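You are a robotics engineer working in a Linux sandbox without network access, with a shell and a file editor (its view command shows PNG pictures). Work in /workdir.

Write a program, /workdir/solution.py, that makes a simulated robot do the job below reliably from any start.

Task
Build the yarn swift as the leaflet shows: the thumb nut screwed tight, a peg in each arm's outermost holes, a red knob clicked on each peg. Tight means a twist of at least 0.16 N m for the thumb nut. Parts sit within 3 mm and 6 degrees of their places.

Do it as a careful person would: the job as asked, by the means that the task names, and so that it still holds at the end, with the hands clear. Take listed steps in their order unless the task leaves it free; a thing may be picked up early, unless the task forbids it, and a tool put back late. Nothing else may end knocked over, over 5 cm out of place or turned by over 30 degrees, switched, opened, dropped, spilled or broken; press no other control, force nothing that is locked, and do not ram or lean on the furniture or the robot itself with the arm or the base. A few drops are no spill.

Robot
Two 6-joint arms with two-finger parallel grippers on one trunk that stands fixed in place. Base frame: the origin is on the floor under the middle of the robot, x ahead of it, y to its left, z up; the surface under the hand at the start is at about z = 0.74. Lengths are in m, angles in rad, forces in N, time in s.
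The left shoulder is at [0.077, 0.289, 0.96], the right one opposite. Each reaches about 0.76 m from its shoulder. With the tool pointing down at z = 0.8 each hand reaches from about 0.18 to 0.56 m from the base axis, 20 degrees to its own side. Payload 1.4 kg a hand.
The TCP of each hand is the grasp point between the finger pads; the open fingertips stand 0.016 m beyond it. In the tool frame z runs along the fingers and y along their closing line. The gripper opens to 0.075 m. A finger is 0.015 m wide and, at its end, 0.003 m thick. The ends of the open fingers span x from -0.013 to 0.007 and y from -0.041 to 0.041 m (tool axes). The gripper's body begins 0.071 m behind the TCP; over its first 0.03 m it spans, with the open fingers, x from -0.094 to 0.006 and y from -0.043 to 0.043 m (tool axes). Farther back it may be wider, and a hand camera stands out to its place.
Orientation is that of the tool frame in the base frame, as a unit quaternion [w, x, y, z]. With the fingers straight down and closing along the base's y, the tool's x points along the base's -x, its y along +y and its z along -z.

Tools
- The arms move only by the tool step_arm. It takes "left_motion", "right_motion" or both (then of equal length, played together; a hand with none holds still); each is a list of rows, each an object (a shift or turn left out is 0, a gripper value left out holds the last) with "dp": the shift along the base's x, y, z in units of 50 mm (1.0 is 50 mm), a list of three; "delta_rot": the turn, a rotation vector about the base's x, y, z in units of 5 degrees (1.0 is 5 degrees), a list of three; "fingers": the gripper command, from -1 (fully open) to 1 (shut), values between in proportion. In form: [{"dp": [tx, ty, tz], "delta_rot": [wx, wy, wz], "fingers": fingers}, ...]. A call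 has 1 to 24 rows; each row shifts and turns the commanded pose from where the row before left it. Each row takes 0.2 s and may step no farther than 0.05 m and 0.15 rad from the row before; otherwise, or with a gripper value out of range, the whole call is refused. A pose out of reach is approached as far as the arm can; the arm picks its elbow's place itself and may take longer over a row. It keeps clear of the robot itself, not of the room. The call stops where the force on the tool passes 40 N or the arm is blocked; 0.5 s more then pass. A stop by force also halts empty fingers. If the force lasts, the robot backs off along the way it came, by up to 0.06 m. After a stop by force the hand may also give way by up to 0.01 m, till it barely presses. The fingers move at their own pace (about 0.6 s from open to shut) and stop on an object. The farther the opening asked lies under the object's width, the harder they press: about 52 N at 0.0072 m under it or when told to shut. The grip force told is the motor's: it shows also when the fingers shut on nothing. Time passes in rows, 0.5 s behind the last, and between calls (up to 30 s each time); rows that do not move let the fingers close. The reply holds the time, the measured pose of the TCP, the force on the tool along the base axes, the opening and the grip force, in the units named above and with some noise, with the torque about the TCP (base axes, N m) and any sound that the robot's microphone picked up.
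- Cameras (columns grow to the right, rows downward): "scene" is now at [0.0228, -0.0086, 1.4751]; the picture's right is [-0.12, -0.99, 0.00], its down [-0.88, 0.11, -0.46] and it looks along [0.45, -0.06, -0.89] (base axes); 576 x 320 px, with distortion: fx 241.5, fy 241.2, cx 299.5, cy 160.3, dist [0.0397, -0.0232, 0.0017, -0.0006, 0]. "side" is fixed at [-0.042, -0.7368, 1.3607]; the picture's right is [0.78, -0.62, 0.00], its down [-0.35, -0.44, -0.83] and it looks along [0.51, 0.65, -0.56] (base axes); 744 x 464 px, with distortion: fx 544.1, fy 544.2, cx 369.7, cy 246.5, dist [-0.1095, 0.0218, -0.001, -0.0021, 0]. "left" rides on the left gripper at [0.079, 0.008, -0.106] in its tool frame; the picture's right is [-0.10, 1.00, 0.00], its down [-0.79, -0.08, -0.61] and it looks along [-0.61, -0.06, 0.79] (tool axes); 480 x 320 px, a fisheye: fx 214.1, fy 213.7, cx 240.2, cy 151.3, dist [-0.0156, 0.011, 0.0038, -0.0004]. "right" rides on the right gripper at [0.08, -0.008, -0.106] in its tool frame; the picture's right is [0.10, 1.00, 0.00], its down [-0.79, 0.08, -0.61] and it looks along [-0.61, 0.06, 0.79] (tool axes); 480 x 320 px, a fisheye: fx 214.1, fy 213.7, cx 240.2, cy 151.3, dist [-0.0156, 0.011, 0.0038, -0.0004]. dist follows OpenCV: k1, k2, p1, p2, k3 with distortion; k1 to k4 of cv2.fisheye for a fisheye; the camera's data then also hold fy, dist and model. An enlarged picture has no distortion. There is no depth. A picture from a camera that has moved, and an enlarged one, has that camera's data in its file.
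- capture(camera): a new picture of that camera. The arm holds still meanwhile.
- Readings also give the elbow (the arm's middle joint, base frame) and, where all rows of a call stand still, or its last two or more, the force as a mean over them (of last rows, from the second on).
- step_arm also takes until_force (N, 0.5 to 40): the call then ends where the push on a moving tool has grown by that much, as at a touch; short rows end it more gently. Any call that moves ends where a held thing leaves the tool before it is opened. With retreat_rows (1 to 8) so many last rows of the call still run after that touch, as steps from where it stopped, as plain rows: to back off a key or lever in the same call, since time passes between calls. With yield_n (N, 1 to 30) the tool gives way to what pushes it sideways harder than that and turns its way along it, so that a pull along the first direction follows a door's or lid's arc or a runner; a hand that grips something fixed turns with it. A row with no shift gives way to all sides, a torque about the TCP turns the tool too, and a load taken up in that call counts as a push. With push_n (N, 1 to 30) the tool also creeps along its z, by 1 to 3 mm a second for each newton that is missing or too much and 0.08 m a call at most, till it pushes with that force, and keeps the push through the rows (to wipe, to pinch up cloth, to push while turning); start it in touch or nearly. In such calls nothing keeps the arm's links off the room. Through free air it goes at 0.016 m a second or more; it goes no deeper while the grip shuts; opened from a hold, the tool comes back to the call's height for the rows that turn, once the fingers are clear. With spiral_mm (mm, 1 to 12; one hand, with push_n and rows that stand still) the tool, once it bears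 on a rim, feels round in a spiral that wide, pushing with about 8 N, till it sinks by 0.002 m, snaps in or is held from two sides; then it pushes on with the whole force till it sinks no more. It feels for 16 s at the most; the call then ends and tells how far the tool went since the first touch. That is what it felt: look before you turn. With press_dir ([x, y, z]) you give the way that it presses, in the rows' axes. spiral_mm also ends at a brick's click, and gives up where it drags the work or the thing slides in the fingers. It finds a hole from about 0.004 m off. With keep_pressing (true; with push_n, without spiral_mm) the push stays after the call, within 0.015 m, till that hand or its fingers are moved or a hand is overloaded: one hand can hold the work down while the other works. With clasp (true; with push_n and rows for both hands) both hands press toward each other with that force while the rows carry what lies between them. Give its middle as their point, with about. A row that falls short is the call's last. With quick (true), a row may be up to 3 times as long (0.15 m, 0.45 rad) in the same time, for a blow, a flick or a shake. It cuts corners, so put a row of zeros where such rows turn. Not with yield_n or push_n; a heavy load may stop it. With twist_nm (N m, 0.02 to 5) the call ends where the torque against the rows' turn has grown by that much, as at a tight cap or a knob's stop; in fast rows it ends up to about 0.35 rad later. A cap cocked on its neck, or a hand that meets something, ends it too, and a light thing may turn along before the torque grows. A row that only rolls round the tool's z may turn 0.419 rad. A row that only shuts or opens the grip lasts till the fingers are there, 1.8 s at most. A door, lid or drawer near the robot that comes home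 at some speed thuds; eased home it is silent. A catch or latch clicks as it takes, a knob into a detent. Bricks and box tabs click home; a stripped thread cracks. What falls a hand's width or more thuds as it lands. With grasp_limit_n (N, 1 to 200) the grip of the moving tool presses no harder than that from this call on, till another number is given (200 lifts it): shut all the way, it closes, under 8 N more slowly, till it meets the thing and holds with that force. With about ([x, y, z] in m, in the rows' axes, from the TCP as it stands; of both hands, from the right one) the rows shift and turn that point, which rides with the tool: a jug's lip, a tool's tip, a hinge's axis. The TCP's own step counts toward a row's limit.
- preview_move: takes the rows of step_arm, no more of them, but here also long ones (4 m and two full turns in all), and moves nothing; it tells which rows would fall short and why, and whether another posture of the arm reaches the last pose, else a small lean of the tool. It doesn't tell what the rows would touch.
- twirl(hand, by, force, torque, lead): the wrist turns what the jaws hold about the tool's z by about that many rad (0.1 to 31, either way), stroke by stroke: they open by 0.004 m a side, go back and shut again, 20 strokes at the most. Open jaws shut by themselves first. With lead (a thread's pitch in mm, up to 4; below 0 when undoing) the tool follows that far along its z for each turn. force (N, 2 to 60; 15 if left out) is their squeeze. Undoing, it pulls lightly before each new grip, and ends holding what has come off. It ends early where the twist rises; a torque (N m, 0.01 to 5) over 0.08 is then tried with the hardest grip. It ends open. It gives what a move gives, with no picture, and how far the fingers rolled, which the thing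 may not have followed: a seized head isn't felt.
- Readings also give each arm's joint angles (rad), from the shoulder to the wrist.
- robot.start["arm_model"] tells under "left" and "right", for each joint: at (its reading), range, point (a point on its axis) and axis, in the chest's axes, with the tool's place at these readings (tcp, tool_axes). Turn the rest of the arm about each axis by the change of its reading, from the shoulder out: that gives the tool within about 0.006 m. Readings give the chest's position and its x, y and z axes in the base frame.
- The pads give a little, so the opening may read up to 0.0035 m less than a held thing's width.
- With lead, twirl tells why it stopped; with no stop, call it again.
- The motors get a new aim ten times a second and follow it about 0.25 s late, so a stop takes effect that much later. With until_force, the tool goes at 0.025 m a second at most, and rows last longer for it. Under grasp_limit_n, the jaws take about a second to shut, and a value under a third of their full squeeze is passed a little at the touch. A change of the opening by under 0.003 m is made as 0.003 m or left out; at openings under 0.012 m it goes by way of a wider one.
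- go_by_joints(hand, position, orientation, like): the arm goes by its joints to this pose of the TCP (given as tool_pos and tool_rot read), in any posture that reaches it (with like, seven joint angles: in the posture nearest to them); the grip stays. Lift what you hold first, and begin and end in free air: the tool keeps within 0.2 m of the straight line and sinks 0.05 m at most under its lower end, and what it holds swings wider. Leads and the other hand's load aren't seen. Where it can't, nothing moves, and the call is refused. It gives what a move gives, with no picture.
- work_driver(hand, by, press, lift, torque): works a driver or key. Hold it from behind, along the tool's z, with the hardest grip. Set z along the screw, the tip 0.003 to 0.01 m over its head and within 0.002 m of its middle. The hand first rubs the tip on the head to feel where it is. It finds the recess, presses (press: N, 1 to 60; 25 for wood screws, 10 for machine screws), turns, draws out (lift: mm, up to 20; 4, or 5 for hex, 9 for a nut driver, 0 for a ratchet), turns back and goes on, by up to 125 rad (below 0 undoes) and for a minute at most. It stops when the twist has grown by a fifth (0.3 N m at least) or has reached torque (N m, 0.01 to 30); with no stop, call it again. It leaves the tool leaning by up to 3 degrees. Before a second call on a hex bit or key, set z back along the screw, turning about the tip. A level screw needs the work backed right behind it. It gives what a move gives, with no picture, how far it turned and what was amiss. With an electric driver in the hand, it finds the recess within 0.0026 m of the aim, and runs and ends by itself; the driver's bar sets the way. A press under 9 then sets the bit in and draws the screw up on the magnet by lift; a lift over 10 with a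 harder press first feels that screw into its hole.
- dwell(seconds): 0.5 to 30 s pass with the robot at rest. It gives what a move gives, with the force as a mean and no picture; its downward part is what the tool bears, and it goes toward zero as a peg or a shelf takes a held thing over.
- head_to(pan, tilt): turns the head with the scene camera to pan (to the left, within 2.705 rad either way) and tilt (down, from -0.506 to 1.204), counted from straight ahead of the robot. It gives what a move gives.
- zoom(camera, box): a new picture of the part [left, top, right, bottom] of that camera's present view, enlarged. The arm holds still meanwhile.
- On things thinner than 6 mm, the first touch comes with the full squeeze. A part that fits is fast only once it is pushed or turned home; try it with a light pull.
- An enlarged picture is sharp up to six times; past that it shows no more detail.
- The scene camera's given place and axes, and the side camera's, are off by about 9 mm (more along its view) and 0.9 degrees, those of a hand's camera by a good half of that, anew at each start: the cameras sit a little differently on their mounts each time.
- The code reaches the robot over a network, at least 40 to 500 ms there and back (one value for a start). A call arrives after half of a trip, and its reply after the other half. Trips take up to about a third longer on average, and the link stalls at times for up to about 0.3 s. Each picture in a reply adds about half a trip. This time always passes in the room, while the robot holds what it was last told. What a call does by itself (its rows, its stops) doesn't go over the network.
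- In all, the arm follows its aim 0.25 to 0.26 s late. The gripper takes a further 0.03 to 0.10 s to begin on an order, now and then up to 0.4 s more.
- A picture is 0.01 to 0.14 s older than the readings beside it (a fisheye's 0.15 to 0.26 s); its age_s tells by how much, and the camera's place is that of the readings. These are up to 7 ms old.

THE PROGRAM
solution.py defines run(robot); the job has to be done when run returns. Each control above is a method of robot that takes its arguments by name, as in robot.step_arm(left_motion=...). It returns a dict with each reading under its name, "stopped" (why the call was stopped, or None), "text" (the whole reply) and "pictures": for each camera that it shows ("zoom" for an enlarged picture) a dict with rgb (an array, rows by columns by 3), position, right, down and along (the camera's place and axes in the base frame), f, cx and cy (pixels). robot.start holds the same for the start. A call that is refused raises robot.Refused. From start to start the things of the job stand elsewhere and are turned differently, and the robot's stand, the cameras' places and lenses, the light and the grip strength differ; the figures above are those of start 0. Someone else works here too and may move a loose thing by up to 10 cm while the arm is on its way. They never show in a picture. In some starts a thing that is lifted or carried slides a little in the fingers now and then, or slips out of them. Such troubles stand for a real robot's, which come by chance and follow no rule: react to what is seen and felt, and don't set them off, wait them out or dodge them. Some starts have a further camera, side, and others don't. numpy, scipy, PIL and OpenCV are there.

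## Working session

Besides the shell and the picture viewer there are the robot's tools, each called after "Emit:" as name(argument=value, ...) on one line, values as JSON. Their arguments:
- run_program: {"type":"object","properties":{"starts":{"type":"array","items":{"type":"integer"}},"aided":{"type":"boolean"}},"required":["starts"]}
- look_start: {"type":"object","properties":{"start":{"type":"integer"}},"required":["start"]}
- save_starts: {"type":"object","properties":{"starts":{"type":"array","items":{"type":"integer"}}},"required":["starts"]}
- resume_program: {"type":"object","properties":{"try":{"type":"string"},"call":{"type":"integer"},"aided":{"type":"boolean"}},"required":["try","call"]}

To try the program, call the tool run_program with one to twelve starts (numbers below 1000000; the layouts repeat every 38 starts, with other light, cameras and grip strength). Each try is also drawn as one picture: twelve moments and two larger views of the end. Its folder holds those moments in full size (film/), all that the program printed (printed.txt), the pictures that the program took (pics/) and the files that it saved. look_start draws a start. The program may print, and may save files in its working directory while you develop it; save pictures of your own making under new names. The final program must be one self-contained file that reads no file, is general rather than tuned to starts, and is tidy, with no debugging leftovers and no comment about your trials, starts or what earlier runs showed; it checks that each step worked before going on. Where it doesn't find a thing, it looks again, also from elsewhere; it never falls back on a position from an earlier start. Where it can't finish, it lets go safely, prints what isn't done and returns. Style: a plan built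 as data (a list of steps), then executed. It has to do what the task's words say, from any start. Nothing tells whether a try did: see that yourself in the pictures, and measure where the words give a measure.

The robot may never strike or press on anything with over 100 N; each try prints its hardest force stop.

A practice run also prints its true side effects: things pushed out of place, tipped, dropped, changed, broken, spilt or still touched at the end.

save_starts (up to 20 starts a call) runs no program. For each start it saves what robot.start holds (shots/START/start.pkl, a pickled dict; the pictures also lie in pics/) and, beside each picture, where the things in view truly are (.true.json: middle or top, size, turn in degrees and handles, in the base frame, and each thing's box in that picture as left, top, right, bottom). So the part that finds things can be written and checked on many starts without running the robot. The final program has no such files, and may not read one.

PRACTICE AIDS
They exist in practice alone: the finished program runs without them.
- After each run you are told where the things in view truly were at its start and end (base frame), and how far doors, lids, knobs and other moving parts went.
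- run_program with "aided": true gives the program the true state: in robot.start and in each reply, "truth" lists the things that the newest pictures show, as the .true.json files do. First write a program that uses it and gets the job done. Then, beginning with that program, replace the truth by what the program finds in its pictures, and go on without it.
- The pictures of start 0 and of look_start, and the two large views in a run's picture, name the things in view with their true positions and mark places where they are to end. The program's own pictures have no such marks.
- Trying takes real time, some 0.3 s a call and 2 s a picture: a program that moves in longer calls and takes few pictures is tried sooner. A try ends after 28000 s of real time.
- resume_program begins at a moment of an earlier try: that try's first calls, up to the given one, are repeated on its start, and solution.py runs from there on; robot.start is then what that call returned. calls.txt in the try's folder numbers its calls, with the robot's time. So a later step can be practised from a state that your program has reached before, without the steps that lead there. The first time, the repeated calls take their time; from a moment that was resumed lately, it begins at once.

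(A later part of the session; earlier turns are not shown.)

```bash
cd /workdir && cat src/e_find.py src/f_bench.py
```

```text
# --------------------------------------------------------------------------- finding the parts

CELL = 2 * MM                                             # the grid of a view from above
GRID = np.mgrid[-0.22:0.24:CELL, -0.5:0.5:CELL, 0:1].transpose(1, 2, 3, 0)[:, :, 0]
BARS = ("foot", "cross foot", "lower arm", "upper arm")
ALIKE = (BARS, ("washer",), ("peg",), ("knob",), ("spacer", "nut"))
TOPPLED = pose(R=turn(Y * np.pi / 2))


def on_top(T, shift=4.0, yaw=3.0):
    """How the pose of a thing on a level top may differ from T."""
    return carry_over(spread([shift, shift, 0.02], [0.01, 0.01, yaw]), pose(R=T[:3, :3]))


def rests(kind, x, y, yaw, lying):
    """Poses, in the board's frame, in which a loose part can lie with its middle over a point."""
    radius, height = extent(kind)
    out = np.r_[[x, y] - np.clip([x, y], *MAT.T * MM), 0]
    off, centred = np.linalg.norm(out), pose(-Z * height / 2)
    held = [T for T in FIXTURES.get(kind, []) if np.hypot(*(T[:2, 3] - (x, y))) < 0.012]
    if held or kind == "peg" and not lying:
        return held
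    if lying:
        return [flat(x, y, radius - STEP * MM * (off > 0), yaw) @ TOPPLED @ centred]
    poses = [flat(x, y, 0, yaw)] * bool(off < 0.004 or kind in BARS and off < radius)
    poses += [flat(x, y, -STEP * MM, yaw)] * bool(off > radius - 0.004)
    if 0 < off < radius + 0.004 and kind not in BARS:
        leans = np.arange(10, 37) * DEG
        beyond = (STEP * MM / np.sin(leans) - radius) * np.cos(leans)
        k = np.abs(beyond + height / 2 * np.sin(leans) - off).argmin()
        z = height / 2 * np.cos(leans[k]) - beyond[k] * np.tan(leans[k])
        poses.append(pose((x, y, z), turn(np.cross(Z, unit(out)) * leans[k])) @ centred)
    return poses


def favour(tones, stuff, behind):
    """How much more like a stuff colours are than like what else would show there."""
    misfits = [np.min([np.linalg.norm((tones - looks[k]) * [1, 1, 0.6], axis=-1) for looks in PALETTE], 0)
               for k in (behind, stuff)]
    return np.subtract(*np.minimum(misfits, 0.45)) * (behind != STUFF.index("unknown"))


def find_board(sight):
    """The pose of the board that best covers the green in the first view."""
    view, cell = sight.views[0], 4 * MM
    grid = np.mgrid[0:0.9:cell, -0.8:0.8:cell, TOP:TOP + 1].transpose(1, 2, 3, 0)[:, :, 0]
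    uv = view.project(apply(inv(sight.C), grid))
    green = (read(view.green, uv) - 0.02) * view.shows(uv)
    plan = np.mgrid[-0.32:0.321:cell, -0.48:0.481:cell, 0:1].transpose(1, 2, 3, 0)[:, :, 0]
    best = (0.2, None)
    for yaw in np.arange(-20, 21) * DEG:
        xy = (plan @ turn(Z * yaw))[..., :2] / MM
        on_mat, on_rack = (((xy > part[:, 0]) & (xy < part[:, 1])).all(-1) for part in (MAT, RACK))
        score = cv2.filter2D(green, -1, (on_mat - 2.0 * on_rack) / on_mat.sum(),
                             borderType=cv2.BORDER_CONSTANT)
        if score.max() > best[0]:
            best = (score.max(), flat(*grid[np.unravel_index(score.argmax(), score.shape)], yaw))
    return best[1]


class Search:
    """Looks for parts in what a sight shows beyond the bodies that are known."""

    def __init__(self, sight, bodies):
        self.sight, self.bodies, self.board = sight, list(bodies), bodies[0]

    def spots(self, kind, lying, count):
        """The places and yaws where a part's top view best matches the pictures."""
        radius, height = extent(kind)
        stance = pose(Z * radius) @ TOPPLED @ pose(-Z * height / 2) if lying else pose()
        half = 0.19 if kind in BARS else 0.05
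        plan = np.mgrid[-half:half + 1e-6:CELL, -half:half + 1e-6:CELL, -3:-2].reshape(3, -1).T
        depth, stuffs, _ = cast([(Body(kind, pose()), pose(-3 * Z) @ stance)], unit(plan))
        P = apply(inv(self.sight.C) @ self.board.T,
                  GRID + Z * (3 - np.median(depth[np.isfinite(depth)])))
        depth, behind, _ = (a.reshape(P.shape[:2]) for a in cast(
            self.sight.place(self.bodies), unit(P.reshape(-1, 3))))
        tones, seen = np.zeros(P.shape, np.float32), np.zeros(P.shape[:2], bool)
        for view in self.sight.views:
            uv = view.project(P)
            shown = view.shows(uv) & (P[..., 2] > 0.02)
            tones[shown], seen[shown] = read(view.tones, uv)[shown], True
        seen &= depth > np.linalg.norm(P, axis=-1) - 0.004
        side = int(np.sqrt(len(plan)))
        layers = [(favour(tones, stuff, behind) * seen,
                   np.float32(stuffs == stuff).reshape(side, side) * (3 if STUFF[stuff] == "hole" else 1))
                  for stuff in set(stuffs) - {STUFF.index("unknown")}]
        yaws = (np.arange(0, 180, 3) if kind in BARS else np.arange(0, 360, 15) if lying else [0])
        scores = np.zeros((len(yaws), *seen.shape), np.float32)
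        for score, yaw in zip(scores, yaws):
            spin = cv2.getRotationMatrix2D((side // 2, side // 2), float(yaw), 1)
            for gain, mask in layers:
                score += cv2.filter2D(gain, -1, cv2.warpAffine(mask, spin, (side, side)),
                                      borderType=cv2.BORDER_CONSTANT)
        score, found = scores.max(0), []
        for _ in range(count):
            k = np.unravel_index(score.argmax(), score.shape)
            yaw = yaws[scores[(slice(None), *k)].argmax()] * DEG
            found.append((*GRID[k][:2], yaw, lying))
            away = np.abs((GRID - GRID[k]) @ turn(Z * yaw))
            score[(away[..., 0] < (half if kind in BARS else 1.5 * radius)) & (away[..., 1] < 1.5 * radius)] = -np.inf
        return found

    def gain(self, body):
        """By how much the colours are better explained with the body: summed over its
        area in square mm, and on average."""
        M = self.sight.frame(body) @ body.T
        corners = apply(M, np.vstack([solid.corners for solid in body.solids]))
        view = max(self.sight.views, key=lambda v: v.f[0] * v.shows(v.project(corners)).mean() ** 3)
        low, high = (np.clip(f(view.project(corners), 0), 0, view.size) for f in (np.min, np.max))
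        step = max(1, np.sqrt(np.prod(high - low) / 8000))
        uv = np.mgrid[low[0]:high[0] + 1:step, low[1]:high[1] + 1:step].reshape(2, -1).T
        uv = uv[view.shows(uv, 0)]
        if len(uv) < 20:
            return 0.0, 0.0
        rays = view.rays(uv)
        depth, stuff, _ = cast([(body, M)], rays)
        far, behind, _ = cast(self.sight.place([b for b in self.bodies if b is not body]), rays)
        tones = read(view.tones, uv[None])[0]
        shown = depth < far - 0.001
        gains = favour(tones, stuff, behind)[shown]
        return gains @ (step * depth[shown] / view.f[0] / MM) ** 2, gains.sum() / max(len(gains), 20)

    def trial(self, kind, T):
        """A part fitted to the pictures from a pose in the board's frame."""
        T = self.board.T @ T
        body = Body(kind, T, on_top(T))
        self.sight.fit(self.bodies + [body], [body], (6, 4, 3), camera=False, only=[body])
        body.total, body.mean = self.gain(body)
        body.merit = body.total * (0.3 + body.support) * (0.75 if tilt_of(T) > 1 else 1)
        return body

    def resettle(self, body):
        """The best of the ways in which a part can rest about where it seems to be."""
        for _ in range(2):
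            T = inv(self.board.T) @ body.T
            x, y, _ = apply(inv(self.board.T), body.middle)
            poses = [rest for lying in {False, tilt_of(T) > 1}
                     for rest in rests(body.kind, x, y, np.arctan2(T[1, 2], T[0, 2]), lying)]
            body = max([self.trial(body.kind, T) for T in poses], key=lambda b: b.merit, default=body)
        return body

    def find(self, kinds, sure=0.55):
        """As many of these kinds of parts as the pictures show with that much support."""
        known = len(self.bodies)
        for group in ALIKE:
            wanted = [kind for kind in kinds if kind in group]
            self.accept([self.trial(kind, T) for kind in set(wanted)
                         for T in FIXTURES.get(kind, [])], wanted, sure)
            while wanted and self.accept(self.trials(wanted), wanted, sure):
                pass
        return self.bodies[known:]

    def trials(self, wanted):
        found = []
        for kind in sorted(set(wanted)):
            for lying in [False] * (kind != "peg") + [True] * (kind not in BARS + ("washer",)):
                found += [self.trial(kind, T) for spot in self.spots(kind, lying, len(wanted) + 2)
                          for T in rests(kind, *spot)]
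        return [b if b.kind in BARS else self.resettle(b) for b in found if b.merit > 15]

    def accept(self, trials, wanted, sure):
        count = len(wanted)
        for body in sorted(trials, key=lambda b: -b.merit):
            ok = body.kind in wanted and body.support > sure and self.gain(body)[0] > max(0.7 * body.total, 15)
            if DEBUG: print('   ', '*' if ok else ' ', body.kind, np.round((inv(self.board.T) @ body.T)[:3, 3] * 1000), round(tilt_of(body.T) / DEG), 'tot %.0f mean %.2f sup %.2f/%d merit %.0f' % (body.total, body.mean, body.support, body.seen, body.merit))
            if ok:
                wanted.remove(body.kind)
                self.bodies.append(body)
        return len(wanted) < count
DEBUG=0


# --------------------------------------------------------------------------- looking

KIT = [*BARS, "spacer", "washer", "nut"] + ["peg", "knob"] * 4
PADS = np.array([-1, 0, 9]) * MM                          # the middle of the pads, in the tool's axes
IN_HAND = spread([1.5, 0.5, 3], [0.7, 3, 0.7])             # how a part may sit between the fingers
PLAY = {"lower arm": spread(0.4, [2, 2, 3]), "upper arm": spread(0.3, 0.7),     # and on its base
        "peg": spread([0.3, 0.3, 1], [1.2, 1.2, 0.1]), "nut": spread([0.4, 0.4, 1.5], 0.1)}


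def zoom_box(lens, P, magnify):
    """The part of a camera's view around a point given in its axes."""
    half = (np.full(2, lens.size[1]) if lens.fisheye else lens.size) / 2 / magnify
    middle = np.clip(lens.project(P), half, lens.size - half)
    return [int(round(v)) for v in (*(middle - half), *(middle + half))]


class Bench:
    """What is known of the things on the table, and the ways to look at them."""

    def __init__(self, robot):
        self.robot = robot
        self.arms = [Arm(robot, hand) for hand in ("left", "right")]
        self.bodies = []
        self.platform = Body("platform", pose())
        self.head_error = pose()

    def all(self, kind):
        return [body for body in self.bodies if body.kind == kind]

    def one(self, kind):
        if not self.all(kind):
            raise Setback(f"the {kind} is not to be seen")
        return self.all(kind)[0]

    def built(self, kind):
        return [body for body in self.all(kind) if body.base is not None]

    def swift(self):
        """The parts of the swift that can move against each other or the board."""
        return self.all("foot") + self.built("lower arm") + self.built("upper arm")

    def missing(self):
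        """The kinds of the parts that are neither on the table nor in a hand."""
        known = self.bodies + [arm.load for arm in self.arms if arm.load]
        return list((Counter(KIT) - Counter(body.kind for body in known)).elements())

    def forget(self, body):
        self.bodies = [other for other in self.bodies if other not in body.family]
        body.mount(None)

    def around(self, arm=None):
        hand = [gripper(arm.opening)] + [arm.load] * bool(arm.load) if arm else []
        return self.bodies + [self.platform] + hand

    def seek(self, sight, bodies, body, span=0.021):
        """Searches about for a body that has moved. Feet and arms share the bolt but turn apart."""
        if body.carried:
            return sight.seek(body, bodies, Y, PADS, np.arange(-40, 41, 4) * DEG, 0.014)
        rotors = self.built("lower arm") if body in self.swift() else []
        for rotor in rotors:
            rotor.mount(None)
        turns = np.arange(-45, 46, 1.5) * DEG if body.kind in BARS else np.zeros(1)
        sight.seek(body, bodies, Z, body.p, turns, span, span / 7)
        for rotor in rotors:
            foot = self.one("foot")
            foot.place(shifted(foot.T, (body.p - foot.p) * [1, 1, 0]))
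            rotor.mount(foot, flat(0, 0, rotor.p[2] - foot.p[2], yaw_of(rotor.T) - yaw_of(foot.T)))

    def adjust(self, sight, bodies, free):
        """Fits the camera and the free bodies; searches about for those that do not agree."""
        def fit():
            for body in free:
                body.cov = (carry_over(IN_HAND, body.T) + spread([0, 0, 2], 0) if body.carried
                            else PLAY[body.kind] if body.base else on_top(body.T))
            return sight.fit(bodies, free, (7, 5, 4, 3, 3), only=[b for b in bodies if b.kind != "gripper"])

        agreement, swift = fit(), self.swift()
        for body in sorted(free, key=lambda b: b not in swift[1:]):
            group = [b for b in body.family if body in swift[1:] or not set(b.chain) & set(swift[1:])]
            support = sum(b.support * b.seen for b in group) / max(sum(b.seen for b in group), 1)
            if sum(b.seen for b in group) < 20 or support > 0.5 or body.base and body not in swift[:2]:
                continue
            camera, states = sight.C, [dict(vars(b)) for b in bodies]
            self.seek(sight, bodies, body)
            again = fit()
            if sum((b.support - support - 0.1) * b.seen for b in group) > 0:
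                agreement = again
            else:
                sight.C = camera
                for other, state in zip(bodies, states):
                    vars(other).update(state)
        return agreement

    def overview(self):
        """Pictures of the head's camera: the whole, and each half of the board enlarged."""
        view = View(self.robot.capture(camera="scene")["pictures"]["scene"])
        sight = Sight([view], view.T @ self.head_error, spread(9, 1))
        board = self.bodies[0].T if self.bodies else find_board(sight)
        if board is None:
            raise Setback("the board is not to be seen")
        for side in (1, -1):
            corners = list(itertools.product((-0.2, 0.21), (-0.04 * side, 0.46 * side), (0, 0.04)))
            uv = view.project(apply(inv(sight.C) @ board, corners))
            part = zoom_box(view, view.rays([(uv.min(0) + uv.max(0)) / 2])[0],
                            max(1.5, (view.size / np.ptp(uv, axis=0)).min()))
            sight.views.append(View(self.robot.zoom(camera="scene", box=part)["pictures"]["zoom"]))
        if not self.bodies:
            first = [Body("board", board)]
            first += Search(sight, first + [self.platform]).find(BARS, 0.35)
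            for body in first:
                body.cov = on_top(body.T, 15, 2)
            if sight.fit(first + [self.platform], first, (8, 6, 4, 3, 3)) < 0.45:
                raise Setback("the board does not look as it should")
            self.bodies, self.head_error = first[:1], inv(view.T) @ sight.C
        return sight

    def shoot(self, arm, close=None, wide=True, magnify=2.0):
        """Takes the hand camera's whole view and one enlarged around a point in the room."""
        views = []
        if wide:
            views.append(View(self.robot.capture(camera=arm.hand)["pictures"][arm.hand]))
        if close is not None:
            part = zoom_box(arm.lens, apply(inv(arm.T @ arm.mount), close), magnify)
            views.append(View(self.robot.zoom(camera=arm.hand, box=part)["pictures"]["zoom"]))
        moved = arm.since_look()
        return Sight(views, arm.T @ arm.mount, spread(1 + 4 * moved, 0.3 + 1.5 * moved), arm.mount)

    def orient(self, arm, sight):
        """Finds where the camera stands from the room's edges in its whole view."""
        bodies, guess, tries = self.around(arm), sight.C, []
        for span in (max(2 * np.sqrt(sight.cov[3, 3]), 2 * DEG), 7 * DEG, 12 * DEG):
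            sight.C = guess
            sight.aim(bodies, span)
            tries.append((sight.fit(bodies, (), (9, 6, 4), only=self.bodies, start=guess), sight.C))
            if tries[-1][0] > 0.45:
                break
        sight.C = max(tries, key=lambda t: t[0])[1]

    def look(self, arm, close=None, free=(), wide=False):
        """Fits the hand's pose and that of the free bodies to new pictures of its camera."""
        far = arm.since_look() > 0.15
        sight, bodies = self.shoot(arm, close, wide or far or close is None), self.around(arm)
        if far:
            self.orient(arm, sight)
        if arm.load in free and (wide or far):
            sight.seek(arm.load, bodies, Y, PADS, np.arange(-8, 9, 4) * DEG, 0.012)
        if self.adjust(sight, bodies, list(free)) < 0.2:
            raise Setback(f"the {arm.hand} camera does not show what it should")
        arm.correct(sight.C @ inv(arm.mount))
        return sight

    def calibrate(self, arm):
        """Finds how the camera sits on its hand, from the fingers in its view."""
        sight = self.shoot(arm, apply(arm.T, [0, 0, -0.005]), magnify=1.6)
        self.orient(arm, sight)
        hand = gripper(arm.opening)
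        sight.seek(hand, self.bodies + [hand], Z, PADS, np.zeros(1), 0.016)
        sight.fit(self.bodies + [hand], [hand], (8, 6, 4, 3, 2), camera=False, only=[hand])
        if hand.support < 0.45:
            raise Setback(f"the {arm.hand} camera does not show its fingers")
        sight.mount = arm.mount = inv(hand.T) @ arm.mount
        arm.correct(sight.C @ inv(arm.mount))
        return sight

    def inspect(self, arm, part):
        """Looks at a loose part from close by, and finds it anew if it is not where it was."""
        before = part.T
        sight = self.look(arm, part.middle, [part], wide=True)
        search = Search(sight, [body for body in self.around(arm) if body is not part])
        best = search.trial(part.kind, inv(search.board.T) @ part.T)
        if part.kind not in BARS:
            best = search.resettle(best)
            if best.support < 0.4 or best.total < 15:
                best = max([best] + search.trials([part.kind]), key=lambda body: body.merit)
        elif best.support < 0.85:
            best = max([best] + search.trials([part.kind]), key=lambda bar: bar.support * min(bar.seen, 150))
        if best.support < 0.25 or best.total < 10:
            self.forget(part)
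            raise Setback(f"the {part.kind} is not where it was")
        part.T = spun_like(best.T, before, np.pi if part.kind in BARS else 1e-9)
```

```bash
cd /workdir && cat src/g_hands.py src/i_plan.py
```

```text
# --------------------------------------------------------------------------- choosing grasps

DOWN = np.diag([-1.0, 1.0, -1.0])
RAISE = np.array([0, -1, 0, 1, 0, 0])                     # lifts the tool and leaves its lean
PARK = {"left": (0.25, 0.36, 1.02), "right": (0.25, -0.38, 1.02)}
# where a hand looks from, in the board's frame: x, y to its own side, and its turn inward
VANTAGES = ((-0.1, 0.22, 70), (-0.1, 0.08, 20), (-0.08, 0.33, 0), (-0.02, 0.25, -50))
# kind: width between the fingers, height of the fingertips over the part's underside
GRIPS = {**{kind: (0.030, 0.003) for kind in BARS}, "spacer": (0.040, 0.003), "washer": (0.034, 0.0015),
         "nut": (0.027, 0.005), "peg": (0.014, 0.045), "knob": (0.024, 0.0025)}
GAPE, HOVER = 0.016, 0.05                                 # room round a part, and over it for a look
Plan = namedtuple("Plan", "cost arm part stance at seat put", defaults=[None] * 6)


def hand_solids(opening, load=None):
    solids = gripper(opening).solids + SHAPES["camera"]
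    return solids + ([solid.moved(load.T) for solid in load.solids] if load else [])


def grasp(kind, pitch, along=0.0):
    """The tool's pose in a part's frame; a pitch above zero leans the wrist back."""
    height = GRIPS[kind][1] + 0.007 * (np.cos(pitch) + abs(np.sin(pitch)))
    return pose((along, 0, height), turn(-Y * pitch) @ DOWN) @ pose(-PADS)


@functools.cache
def grasps(kind):
    """Costs of the ways to hold a kind of part, and these ways."""
    if kind in BARS:
        offsets = {"foot": (38, 55, -38), "lower arm": (25, 35, -25, -35, -45)}.get(kind, (28, 38, -38, -48))
        ways = [(0.002 * pitch ** 2 + 0.02 * abs(along) + (along < 0), grasp(kind, pitch * DEG, along * MM))
                for pitch in range(-8, 33, 8) for along in offsets]
    else:
        ways = [(0.002 * (pitch - 8) ** 2 + 1.5 * (abs(pitch) > 40), grasp(kind, pitch * DEG))
                for pitch in range(-44, 45, 8)]
    if kind == "washer":                                  # on its post it can be taken deeper
        ways += [(cost - 1.5, shifted(T, -Z * 0.004)) for cost, T in ways]
    part = Room([Body(kind, pose())])
    ways = [way for way in ways if part.gap(SHAPES["gripper"] + SHAPES["camera"], way[1]) > 0.004]
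    return tuple(map(np.array, zip(*ways)))


def spins(kind):
    """The turns about its own z that leave a part looking the same."""
    return [flat(0, 0, 0, yaw) for yaw in np.arange(0, 360, 180 if kind in BARS else 15) * DEG]


def strain(arm, poses):
    """How awkward each tool pose is for an arm; inf where it is out of reach."""
    q, margin = arm.solve(poses)
    room = np.minimum(q - arm.chain.low, arm.chain.high - q)
    cost = 0.1 * q[:, 5] ** 2 + (0.05 / np.maximum(room, 0.01)).sum(1) + 0.3 / np.maximum(room[:, 2], 0.01)
    cost[(margin < 0.06) | (room[:, 2] < 0.33)] = np.inf
    read_poses = arm.chain.forward(q)[0]
    for k in np.flatnonzero(np.isfinite(cost) & (read_poses[:, 0, 3] < 0.33)):
        if (SHAPES["platform"][0].gap(apply(read_poses[k], HAND_POINTS)) < PLATFORM_GAP).any():
            cost[k] = np.inf
    return cost.reshape(np.shape(poses)[:-2])


HAND_POINTS = np.vstack([solid.samples[::2] for solid in hand_solids(0.045)])
PLATFORM_GAP = np.where(HAND_POINTS[:, 0] > 0.05, 0.01, 0.021)       # the camera may come closer


@contextlib.contextmanager
def supposing(body, T):
    before = body.T
    body.place(T)
    try:
        yield
    finally:
        body.place(before)


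class Hands(Bench):
    """Getting about without touching anything."""

    def room(self, *but, arm=None):
        """What a hand has to keep off; given an arm, the other hand is part of it."""
        things = [body for body in self.around() if body not in but]
        things += [Body("leaflet", board.T) for board in self.all("board")]
        for other in self.arms:
            if arm not in (None, other):
                things.append(Body("gripper", other.T))
                things[-1].solids = hand_solids(other.opening, other.load)
        return Room(things)

    def clutter(self, *but, above=0.003):
        """A function that tells how far points are, seen from above, from what stands on the board."""
        points = np.vstack([solid.samples for solid in self.room(*but).solids])
        tree = cKDTree(points[points[:, 2] > TOP + above, :2])
        return lambda where: tree.query(np.asarray(where)[..., :2])[0]

    def travel(self, arm, goal, grip=None):
        """Goes to a tool pose by a way that is lifted just enough to clear everything."""
        q, margin = arm.solve(goal)
        if margin[0] < 0:
            raise Setback(f"the {arm.hand} hand does not reach that far")
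        solids, room = hand_solids(max(arm.opening, grip or 0), arm.load), self.room(arm=arm)
        ends = np.array([arm.q, q[0]])
        poses, J = arm.forward(ends)
        heights, rates = poses[:, 2, 3], np.maximum(J[:, 2] @ RAISE, 0.1)
        allowed = np.array([room.gap(solids, T) - 0.002 for T in poses])
        best = (-np.inf,)
        for level in np.arange(heights.min(), heights.max() + 0.2, 0.02):
            high = ends + np.outer(np.maximum(level - heights, 0) / rates, RAISE)
            high = np.clip(high, np.minimum(arm.chain.low + 0.03, ends), np.maximum(arm.chain.high - 0.03, ends))
            corners = [c for c, end in zip(high, ends) if np.abs(c - end).max() > 1e-3] + [ends[1]]
            short = 0.0
            for T in arm.forward(arm.sweep(*corners, pace=0.015))[0]:
                away = np.linalg.norm(poses[:, :3, 3] - T[:3, 3], axis=1)
                need = min(0.018, *(allowed + 0.2 * np.maximum(away - 0.03, 0)))
                short = min(short, room.gap(solids, T, need) - need)
                if short <= best[0]:
                    break
            best = max(best, (short, corners), key=lambda way: way[0])
            if short == 0:
                break
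        if best[0] < -0.008:
            raise Setback(f"the {arm.hand} hand finds no clear way")
        arm.follow(arm.sweep(*best[1]), grip)
        if np.linalg.norm(arm.T[:3, 3] - goal[:3, 3]) > 0.025:
            raise Setback(f"the {arm.hand} hand did not arrive")

    def park(self, but=None):
        """Takes the hands out of the way."""
        for arm in self.arms:
            place = np.array(PARK[arm.hand])
            if arm is not but and np.linalg.norm(arm.T[:3, 3] - place) > 0.04:
                self.travel(arm, pose(place, turn(Z * arm.chain.bearing(place)) @ DOWN))

    def view_from(self, arm, x, y, inward):
        """Takes an empty hand high over the board and gives what its camera shows."""
        side = 1 if arm.hand == "left" else -1
        place = apply(self.one("board").T, (x, side * y, 0.18))
        place[0] = max(place[0], 0.3)
        ways = np.array([pose(place, turn(-Z * side * inward * DEG) @ turn(-Y * pitch * DEG) @ DOWN)
                         for pitch in (0, 10, 20, 30)])
        self.park(but=arm)
        self.travel(arm, ways[np.isfinite(strain(arm, ways)).argmax()], OPEN)
        if arm.calibrated:
            return self.look(arm, place * [1, 1, 0] + Z * TOP)
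        sight, arm.calibrated = self.calibrate(arm), True
        return sight

    def survey(self):
        """Looks for all parts whose place is not known, from more and more viewpoints."""
        self.park()
        searches = [(self.overview(), None)]
        self.bodies += Search(searches[0][0], self.around()).find(self.missing())
        for vantage, arm in itertools.product(VANTAGES, self.arms):
            if arm.load is None and (self.missing() or not arm.calibrated):
                with contextlib.suppress(Setback):
                    sight = self.view_from(arm, *vantage)
                    self.bodies += Search(sight, self.around(arm)).find(self.missing())
                    searches.append((sight, arm))
        for sight, arm in searches:
            self.bodies += Search(sight, self.around(arm)).find(self.missing(), 0.3)

    @staticmethod
    def first_clear(poses, costs, opening, rise, room):
        """The cheapest tool pose that the hand can come down to from that much higher."""
        solids = hand_solids(opening)
        for k in np.argsort(costs)[:np.isfinite(costs).sum()]:
            if all(room.gap(solids, shifted(poses[k], Z * rise * t), 0.002) > 0.0012
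                   for t in (0, 0.25, 0.6, 1)):
                return costs[k], k
        return np.inf, 0

    @staticmethod
    def places(kind, seats, leans):
        """All poses that put a part on one of the seats: their costs, seats' numbers and poses."""
        radius = extent(kind)[0]
        found = [(cost + 0.003 * lean ** 2, k,
                  T @ spin @ pose(Z * radius * abs(np.sin(lean * DEG)), turn(Y * lean * DEG)))
                 for k, (cost, T) in enumerate(seats) for spin in spins(kind) for lean in leans]
        return map(np.array, zip(*found))

    @staticmethod
    def stances(part):
        """All poses that a part may be taken to have, and the hand's extra roll: with costs."""
        if part.kind in BARS:
            return [(0.01 * roll ** 2, part.T @ spin,
                     pose(Z * 0.02 * abs(np.sin(roll * DEG)), turn(X * roll * DEG)))
                    for spin in spins(part.kind) for roll in (0, 5, -5, 10, -10, 14, -14, 18, -18)]
        ends = [part.T]
        if part.kind in ("spacer", "nut") and tilt_of(part.T) > 1:
            ends.append(part.T @ pose(Z * extent(part.kind)[1], turn(X * np.pi)))
        return [(0, T @ spin, pose()) for T in ends for spin in spins(part.kind)]

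    def choose(self, part, seats, entry, leans=(0,)):
        """The easiest way to take a part and put it on one of the seats, (cost, pose) pairs,
        coming down from the height entry."""
        best, room, width = Plan(np.inf), self.room(part), GRIPS[part.kind][0]
        above = Room([self.platform] + [body for body in self.swift()[1:] if body is not part])
        if not seats or above.gap(part.solids, shifted(part.T, Z * (0.066 - extent(part.kind)[1] / 2))) < 0.006:
            return best
        grasp_costs, ways = grasps(part.kind)
        place_costs, numbers, places = self.places(part.kind, seats, leans)
        stance_costs, stances, rolls = map(np.array, zip(*self.stances(part)))
        puts, picks = places[None] @ ways[:, None], (stances @ rolls)[None] @ ways[:, None]
        for arm in self.arms:
            put_costs, pick_costs = (
                costs + strain(arm, poses) + strain(arm, nudged(poses, np.r_[Z * rise, 0, 0, 0]))
                for costs, poses, rise in ((place_costs, puts, entry + 0.02), (stance_costs, picks, HOVER)))
            least = grasp_costs + put_costs.min(1) + pick_costs.min(1)
            for g in np.argsort(least):
                if least[g] >= best.cost:
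                    break
                put_cost, k = self.first_clear(puts[g], put_costs[g], width + 0.012, entry, room)
                if grasp_costs[g] + put_cost + pick_costs[g].min() < best.cost:
                    pick_cost, j = self.first_clear(picks[g], pick_costs[g], width + GAPE, HOVER, room)
                    if grasp_costs[g] + put_cost + pick_cost < best.cost:
                        best = Plan(grasp_costs[g] + put_cost + pick_cost, arm, part, stances[j],
                                    picks[g, j], numbers[k], places[k])
        return best

    def choose_put(self, arm, seats, entry, leans=(0,)):
        """The easiest pose on one of the seats for the part that a hand holds."""
        costs, numbers, places = self.places(arm.load.kind, seats, leans)
        puts = places @ inv(arm.load.T)
        costs = costs + strain(arm, puts) + strain(arm, nudged(puts, np.r_[Z * (entry + 0.02), 0, 0, 0]))
        cost, k = self.first_clear(puts, costs, arm.opening + 0.012, entry, self.room())
        return Plan(cost, arm, arm.load, seat=numbers[k], put=places[k])

    def free_spots(self, part, near):
        """A few places on the board where a part is in nobody's way and easy to take."""
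        clutter, board = self.clutter(part), self.one("board").T
        radius, hubs = extent(part.kind)[0], [foot.p for foot in self.all("foot") if foot is not part]
        length = np.ptp(np.vstack([solid.corners for solid in part.solids])[:, 0]) / 2 - radius
        line = np.linspace(-length, length, 13)[:, None] * X
        spots = []
        for x, y, yaw in itertools.product(np.arange(-0.11, 0.15, 0.04), np.arange(-0.36, 0.37, 0.04),
                                           np.arange(0, 180, 15 if part.kind in BARS else 180) * DEG):
            T = board @ flat(x, y, 0, yaw)
            points, local = apply(T, line), apply(flat(x, y, 0, yaw), line)[:, :2] / MM
            gap = clutter(points).min() - radius
            if gap > 0.014 and T[0, 3] > 0.25 and ((local > MAT[:, 0]) & (local < MAT[:, 1])).all():
                reach = min(arm.chain.distance(T[:3, 3]) for arm in self.arms)
                spots.append((3 * np.linalg.norm(T[:3, 3] - near) + 15 * abs(reach - 0.33)
                              + 100 * max(0, 0.035 - gap)
                              + sum(40 * max(0, 0.23 - np.linalg.norm(T[:3, 3] - hub)) for hub in hubs), T))
        return sorted(spots, key=lambda spot: spot[0])[:12 if part.kind in BARS else 3]


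# --------------------------------------------------------------------------- the job

class Builder(Fitter):
    """The steps of the plan. Each one returns at once if its result stands already."""

    def __init__(self, robot):
        super().__init__(robot)
        self.sited = self.tight = False
        self.target = None

    def loose(self, kind):
        return [body for body in self.all(kind) if body.base is None]

    def seats(self, kind):
        """The empty seats for a kind of part, each as its base and its pose on that."""
        on, z, _ = FITS[kind]
        if kind == "peg":
            seats = [(bar, flat(side * HOLES[-1] * MM, 0, z)) for bar in self.swift()[1:] for side in (1, -1)]
        elif kind == "knob":
            seats = [(peg, flat(0, 0, z)) for peg in self.built("peg")]
        else:
            seats = [(self.one(on), flat(0, 0, z, np.pi / 2 * (kind in LAPPED)))]
        return [(base, seat) for base, seat in seats if not any(
            rider.kind == kind and np.linalg.norm((rider.home - seat)[:2, 3]) < 0.01 for rider in base.riders)]

    def plan_for(self, part, seats, costs=None):
        costs = np.zeros(len(seats)) if costs is None else costs
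        return self.choose(part, [(cost, base.T @ seat) for cost, (base, seat) in zip(costs, seats)],
                           FITS[part.kind][2])

    def plan_lower_arm(self, part):
        """The lower arm may point any way: one that also suits the upper arm is chosen."""
        (foot, seat), = self.seats(part.kind)
        seats, costs = [(foot, seat @ flat(0, 0, 0, yaw)) for yaw in np.arange(0, 180, 15) * DEG], []
        for _, seat in seats:
            with supposing(part, foot.T @ seat):
                plans = [self.plan_for(upper, self.seats(upper.kind)) for upper in self.loose("upper arm")]
            costs.append(min([20.0] + [plan.cost for plan in plans]))
        return self.plan_for(part, seats, costs), seats

    def plan(self, kind):
        """The turn of the arms, the plan and the seats that best bring an upright part home."""
        parts = [part for part in self.loose(kind) if tilt_of(part.T) < 3 * DEG]
        if kind == "lower arm" and parts:
            return (0, *self.plan_lower_arm(parts[0]))
        seats, best = self.seats(kind), (np.inf, 0, Plan(np.inf))
        angles = {"upper arm": (30, -30, 60, -60, 90), "peg": (90, -90, 180), "knob": (90, -90, 180)}
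        rotor = (self.built("lower arm") or self.all("foot"))[0]
        for angle in np.array((0, *angles.get(kind, ()))) * DEG:
            extra = (2 + abs(angle) / 2) * (angle != 0)
            if best[0] > extra + 4:
                with supposing(rotor, rotor.T @ flat(0, 0, 0, angle)):
                    for plan in (self.plan_for(part, seats) for part in parts):
                        best = min(best, (plan.cost + extra, angle, plan), key=lambda b: b[0])
        return (*best[1:], seats)

    def fetch(self, kind):
        """Gets a part into a hand, held so that it can go to its seat; gives that hand."""
        for arm in self.arms:
            if arm.load is not None and arm.load.kind == kind and self.target:
                return arm
            if arm.load is not None:
                self.put_aside(arm)
        self.target = None
        for _ in range(8):
            if not self.loose(kind):
                self.survey()
                if not self.loose(kind):
                    raise Setback(f"no {kind} is to be seen")
            askew = [part for part in self.loose(kind) if tilt_of(part.T) > 3 * DEG]
            if askew:
                self.relocate(askew[0])
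                continue
            if kind in ("peg", "knob"):
                self.align_arms(np.pi / 2, 8 * DEG)
            angle, plan, seats = self.plan(kind)
            if plan.cost == np.inf:
                self.relocate(self.loose(kind)[0])
            elif angle:
                self.turn_arms(angle)
            elif self.take(plan):
                self.target = seats[plan.seat]
                return plan.arm
        raise Setback(f"the {kind} cannot be taken")

    def find_parts(self):
        if not self.bodies:
            self.robot.head_to(pan=-0.05, tilt=1.0)
        if not self.bodies or not self.all("foot") or not all(arm.calibrated for arm in self.arms):
            self.survey()
        if not self.all("foot") or not all(arm.calibrated for arm in self.arms):
            raise Setback("the pictures do not show enough to begin")

    def sites(self, foot, cross):
        """Poses near the foot's own where the swift has room and the hands reach it, with costs."""
        clutter, tall = self.clutter(foot, cross), self.clutter(foot, above=0.05)
        spokes = np.linspace(-0.125, 0.125, 11)[:, None, None] * [X, Y]
        hubs = []
        for shift in itertools.product(np.arange(-0.042, 0.043, 0.014), repeat=2):
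            hub, far = foot.p + (*shift, 0), np.hypot(*shift)
            near, farther = sorted(arm.chain.distance(hub) for arm in self.arms)
            if far < 0.043:
                hubs.append((50 * max(0, near - 0.41) + 10 * max(0, farther - 0.5) + 8 * far
                             + 300 * max(0, 0.205 - tall(hub)) + 15 * max(0, 0.13 - clutter(hub)), hub))
        hubs = sorted(hubs, key=lambda h: h[0])
        for cost, hub in hubs[:3] + [h for h in hubs[3:] if np.allclose(h[1], foot.p)]:
            for angle in np.arange(-45, 91, 15) * DEG:
                T = flat(*hub, yaw_of(foot.T) + angle)
                if clutter(apply(T, spokes)).min() > 0.03:
                    yield cost + 0.3 * abs(angle) + 1.0 * (not np.allclose(T, foot.T, atol=1e-3)), T

    def site_foot(self):
        """Shifts and turns the foot a little, if the hands reach it much better that way."""
        for arm in self.arms:
            if arm.load is not None and arm.load.kind == "foot":
                self.set_down(arm, self.target or self.free_spots(arm.load, arm.T[:3, 3]))
                self.sited = True
        while not self.sited:
            foot, cross, sites = self.one("foot"), self.one("cross foot"), []
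            for cost, T in self.sites(foot, cross):
                with supposing(foot, T):
                    sites.append((cost + min(30, self.plan_for(cross, self.seats(cross.kind)).cost), T))
            plan = self.choose(foot, sites, 0.01)
            best = min(sites, key=lambda site: site[0], default=(0, foot.T))[1]
            if plan.cost == np.inf or np.allclose(best, foot.T, atol=1e-3):
                self.sited = True
            elif self.take(plan):
                self.target = sites[plan.seat:plan.seat + 1]
                self.set_down(plan.arm, self.target)
                self.sited = True

    def build(self, kind, count=1):
        if len(self.built(kind)) < count:
            arm = self.fetch(kind)
            try:
                self.insert(arm, *self.target)
            finally:
                self.target = None

    def tighten(self):
        if not self.tight:
            self.screw(self.built("nut")[0])
            self.tight = True

    def align_arms(self, period=np.pi, within=3 * DEG):
        """Turns the lower arm into line with the foot, or with either foot."""
        self.turn_arms(wrap(yaw_of(self.one("foot").T) - yaw_of(self.one("lower arm").T), period), within)

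    def review(self):
        """Takes the hands away and looks whether every part is still in its place."""
        self.park()
        sight = self.overview()
        self.adjust(sight, self.around(), self.swift() + self.built("peg"))
        gone = [part for part in self.built("peg") + self.built("knob") if part.seen > 8 and part.support < 0.15]
        for part in gone:
            self.forget(part)
        if gone:
            raise Setback(f"a {gone[0].kind} is not in its place")

    def recover(self):
        """Takes all push off the hands, frees empty ones and lifts them clear."""
        for arm in self.arms:
            if arm.T[2, 3] < TOP + 0.2:
                with contextlib.suppress(Setback, self.robot.Refused):
                    arm.follow([arm.q], free=False)
                    if arm.load is None:
                        arm.grip(arm.opening + 0.014)
                    lowest = min(apply(arm.T, s.corners)[:, 2].min() for s in hand_solids(0, arm.load))
                    arm.move(shifted(arm.T, Z * np.clip(TOP + 0.1 - lowest, 0.02, 0.09)), pace=0.015)

    def give_up(self):
        """Sets down what the hands hold and takes them away."""
        for arm in self.arms:
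            with contextlib.suppress(Setback, self.robot.Refused):
                if arm.load is not None:
                    self.put_aside(arm)
        with contextlib.suppress(Setback, self.robot.Refused):
            self.park()


PLAN = [
    ("find the parts", Builder.find_parts),
    ("set the foot within reach", Builder.site_foot),
    ("lap the cross foot over the foot", Builder.build, "cross foot"),
    ("put the spacer on the bolt", Builder.build, "spacer"),
    ("put the washer on the bolt", Builder.build, "washer"),
    ("put the arm with its notch up on the bolt", Builder.build, "lower arm"),
    ("lap the other arm over it", Builder.build, "upper arm"),
    ("put the thumb nut on the bolt", Builder.build, "nut"),
    ("screw the thumb nut tight", Builder.tighten),
    *[(f"push peg {n} into an outermost hole", Builder.build, "peg", n) for n in (1, 2, 3, 4)],
    *[(f"click knob {n} onto a peg", Builder.build, "knob", n) for n in (1, 2, 3, 4)],
    ("turn the arms into line with the feet", Builder.align_arms),
    ("take the hands away and check the swift", Builder.review),
]
TRIES = 6


def run(robot):
    """Works through the plan; after a setback it goes through it again from the top."""
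    builder, setbacks, index = Builder(robot), Counter(), 0
    while index < len(PLAN):
        name, action, *arguments = PLAN[index]
        try:
            action(builder, *arguments)
            index += 1
        except (Setback, robot.Refused) as trouble:
            print(f"{name}: {trouble}")
            setbacks[name] += 1
            builder.recover()
            if setbacks[name] == TRIES:
                builder.give_up()
                print("Not done:", "; ".join(step[0] for step in PLAN[index:]))
                return
            index = 0
    print("The yarn swift is built.")
```

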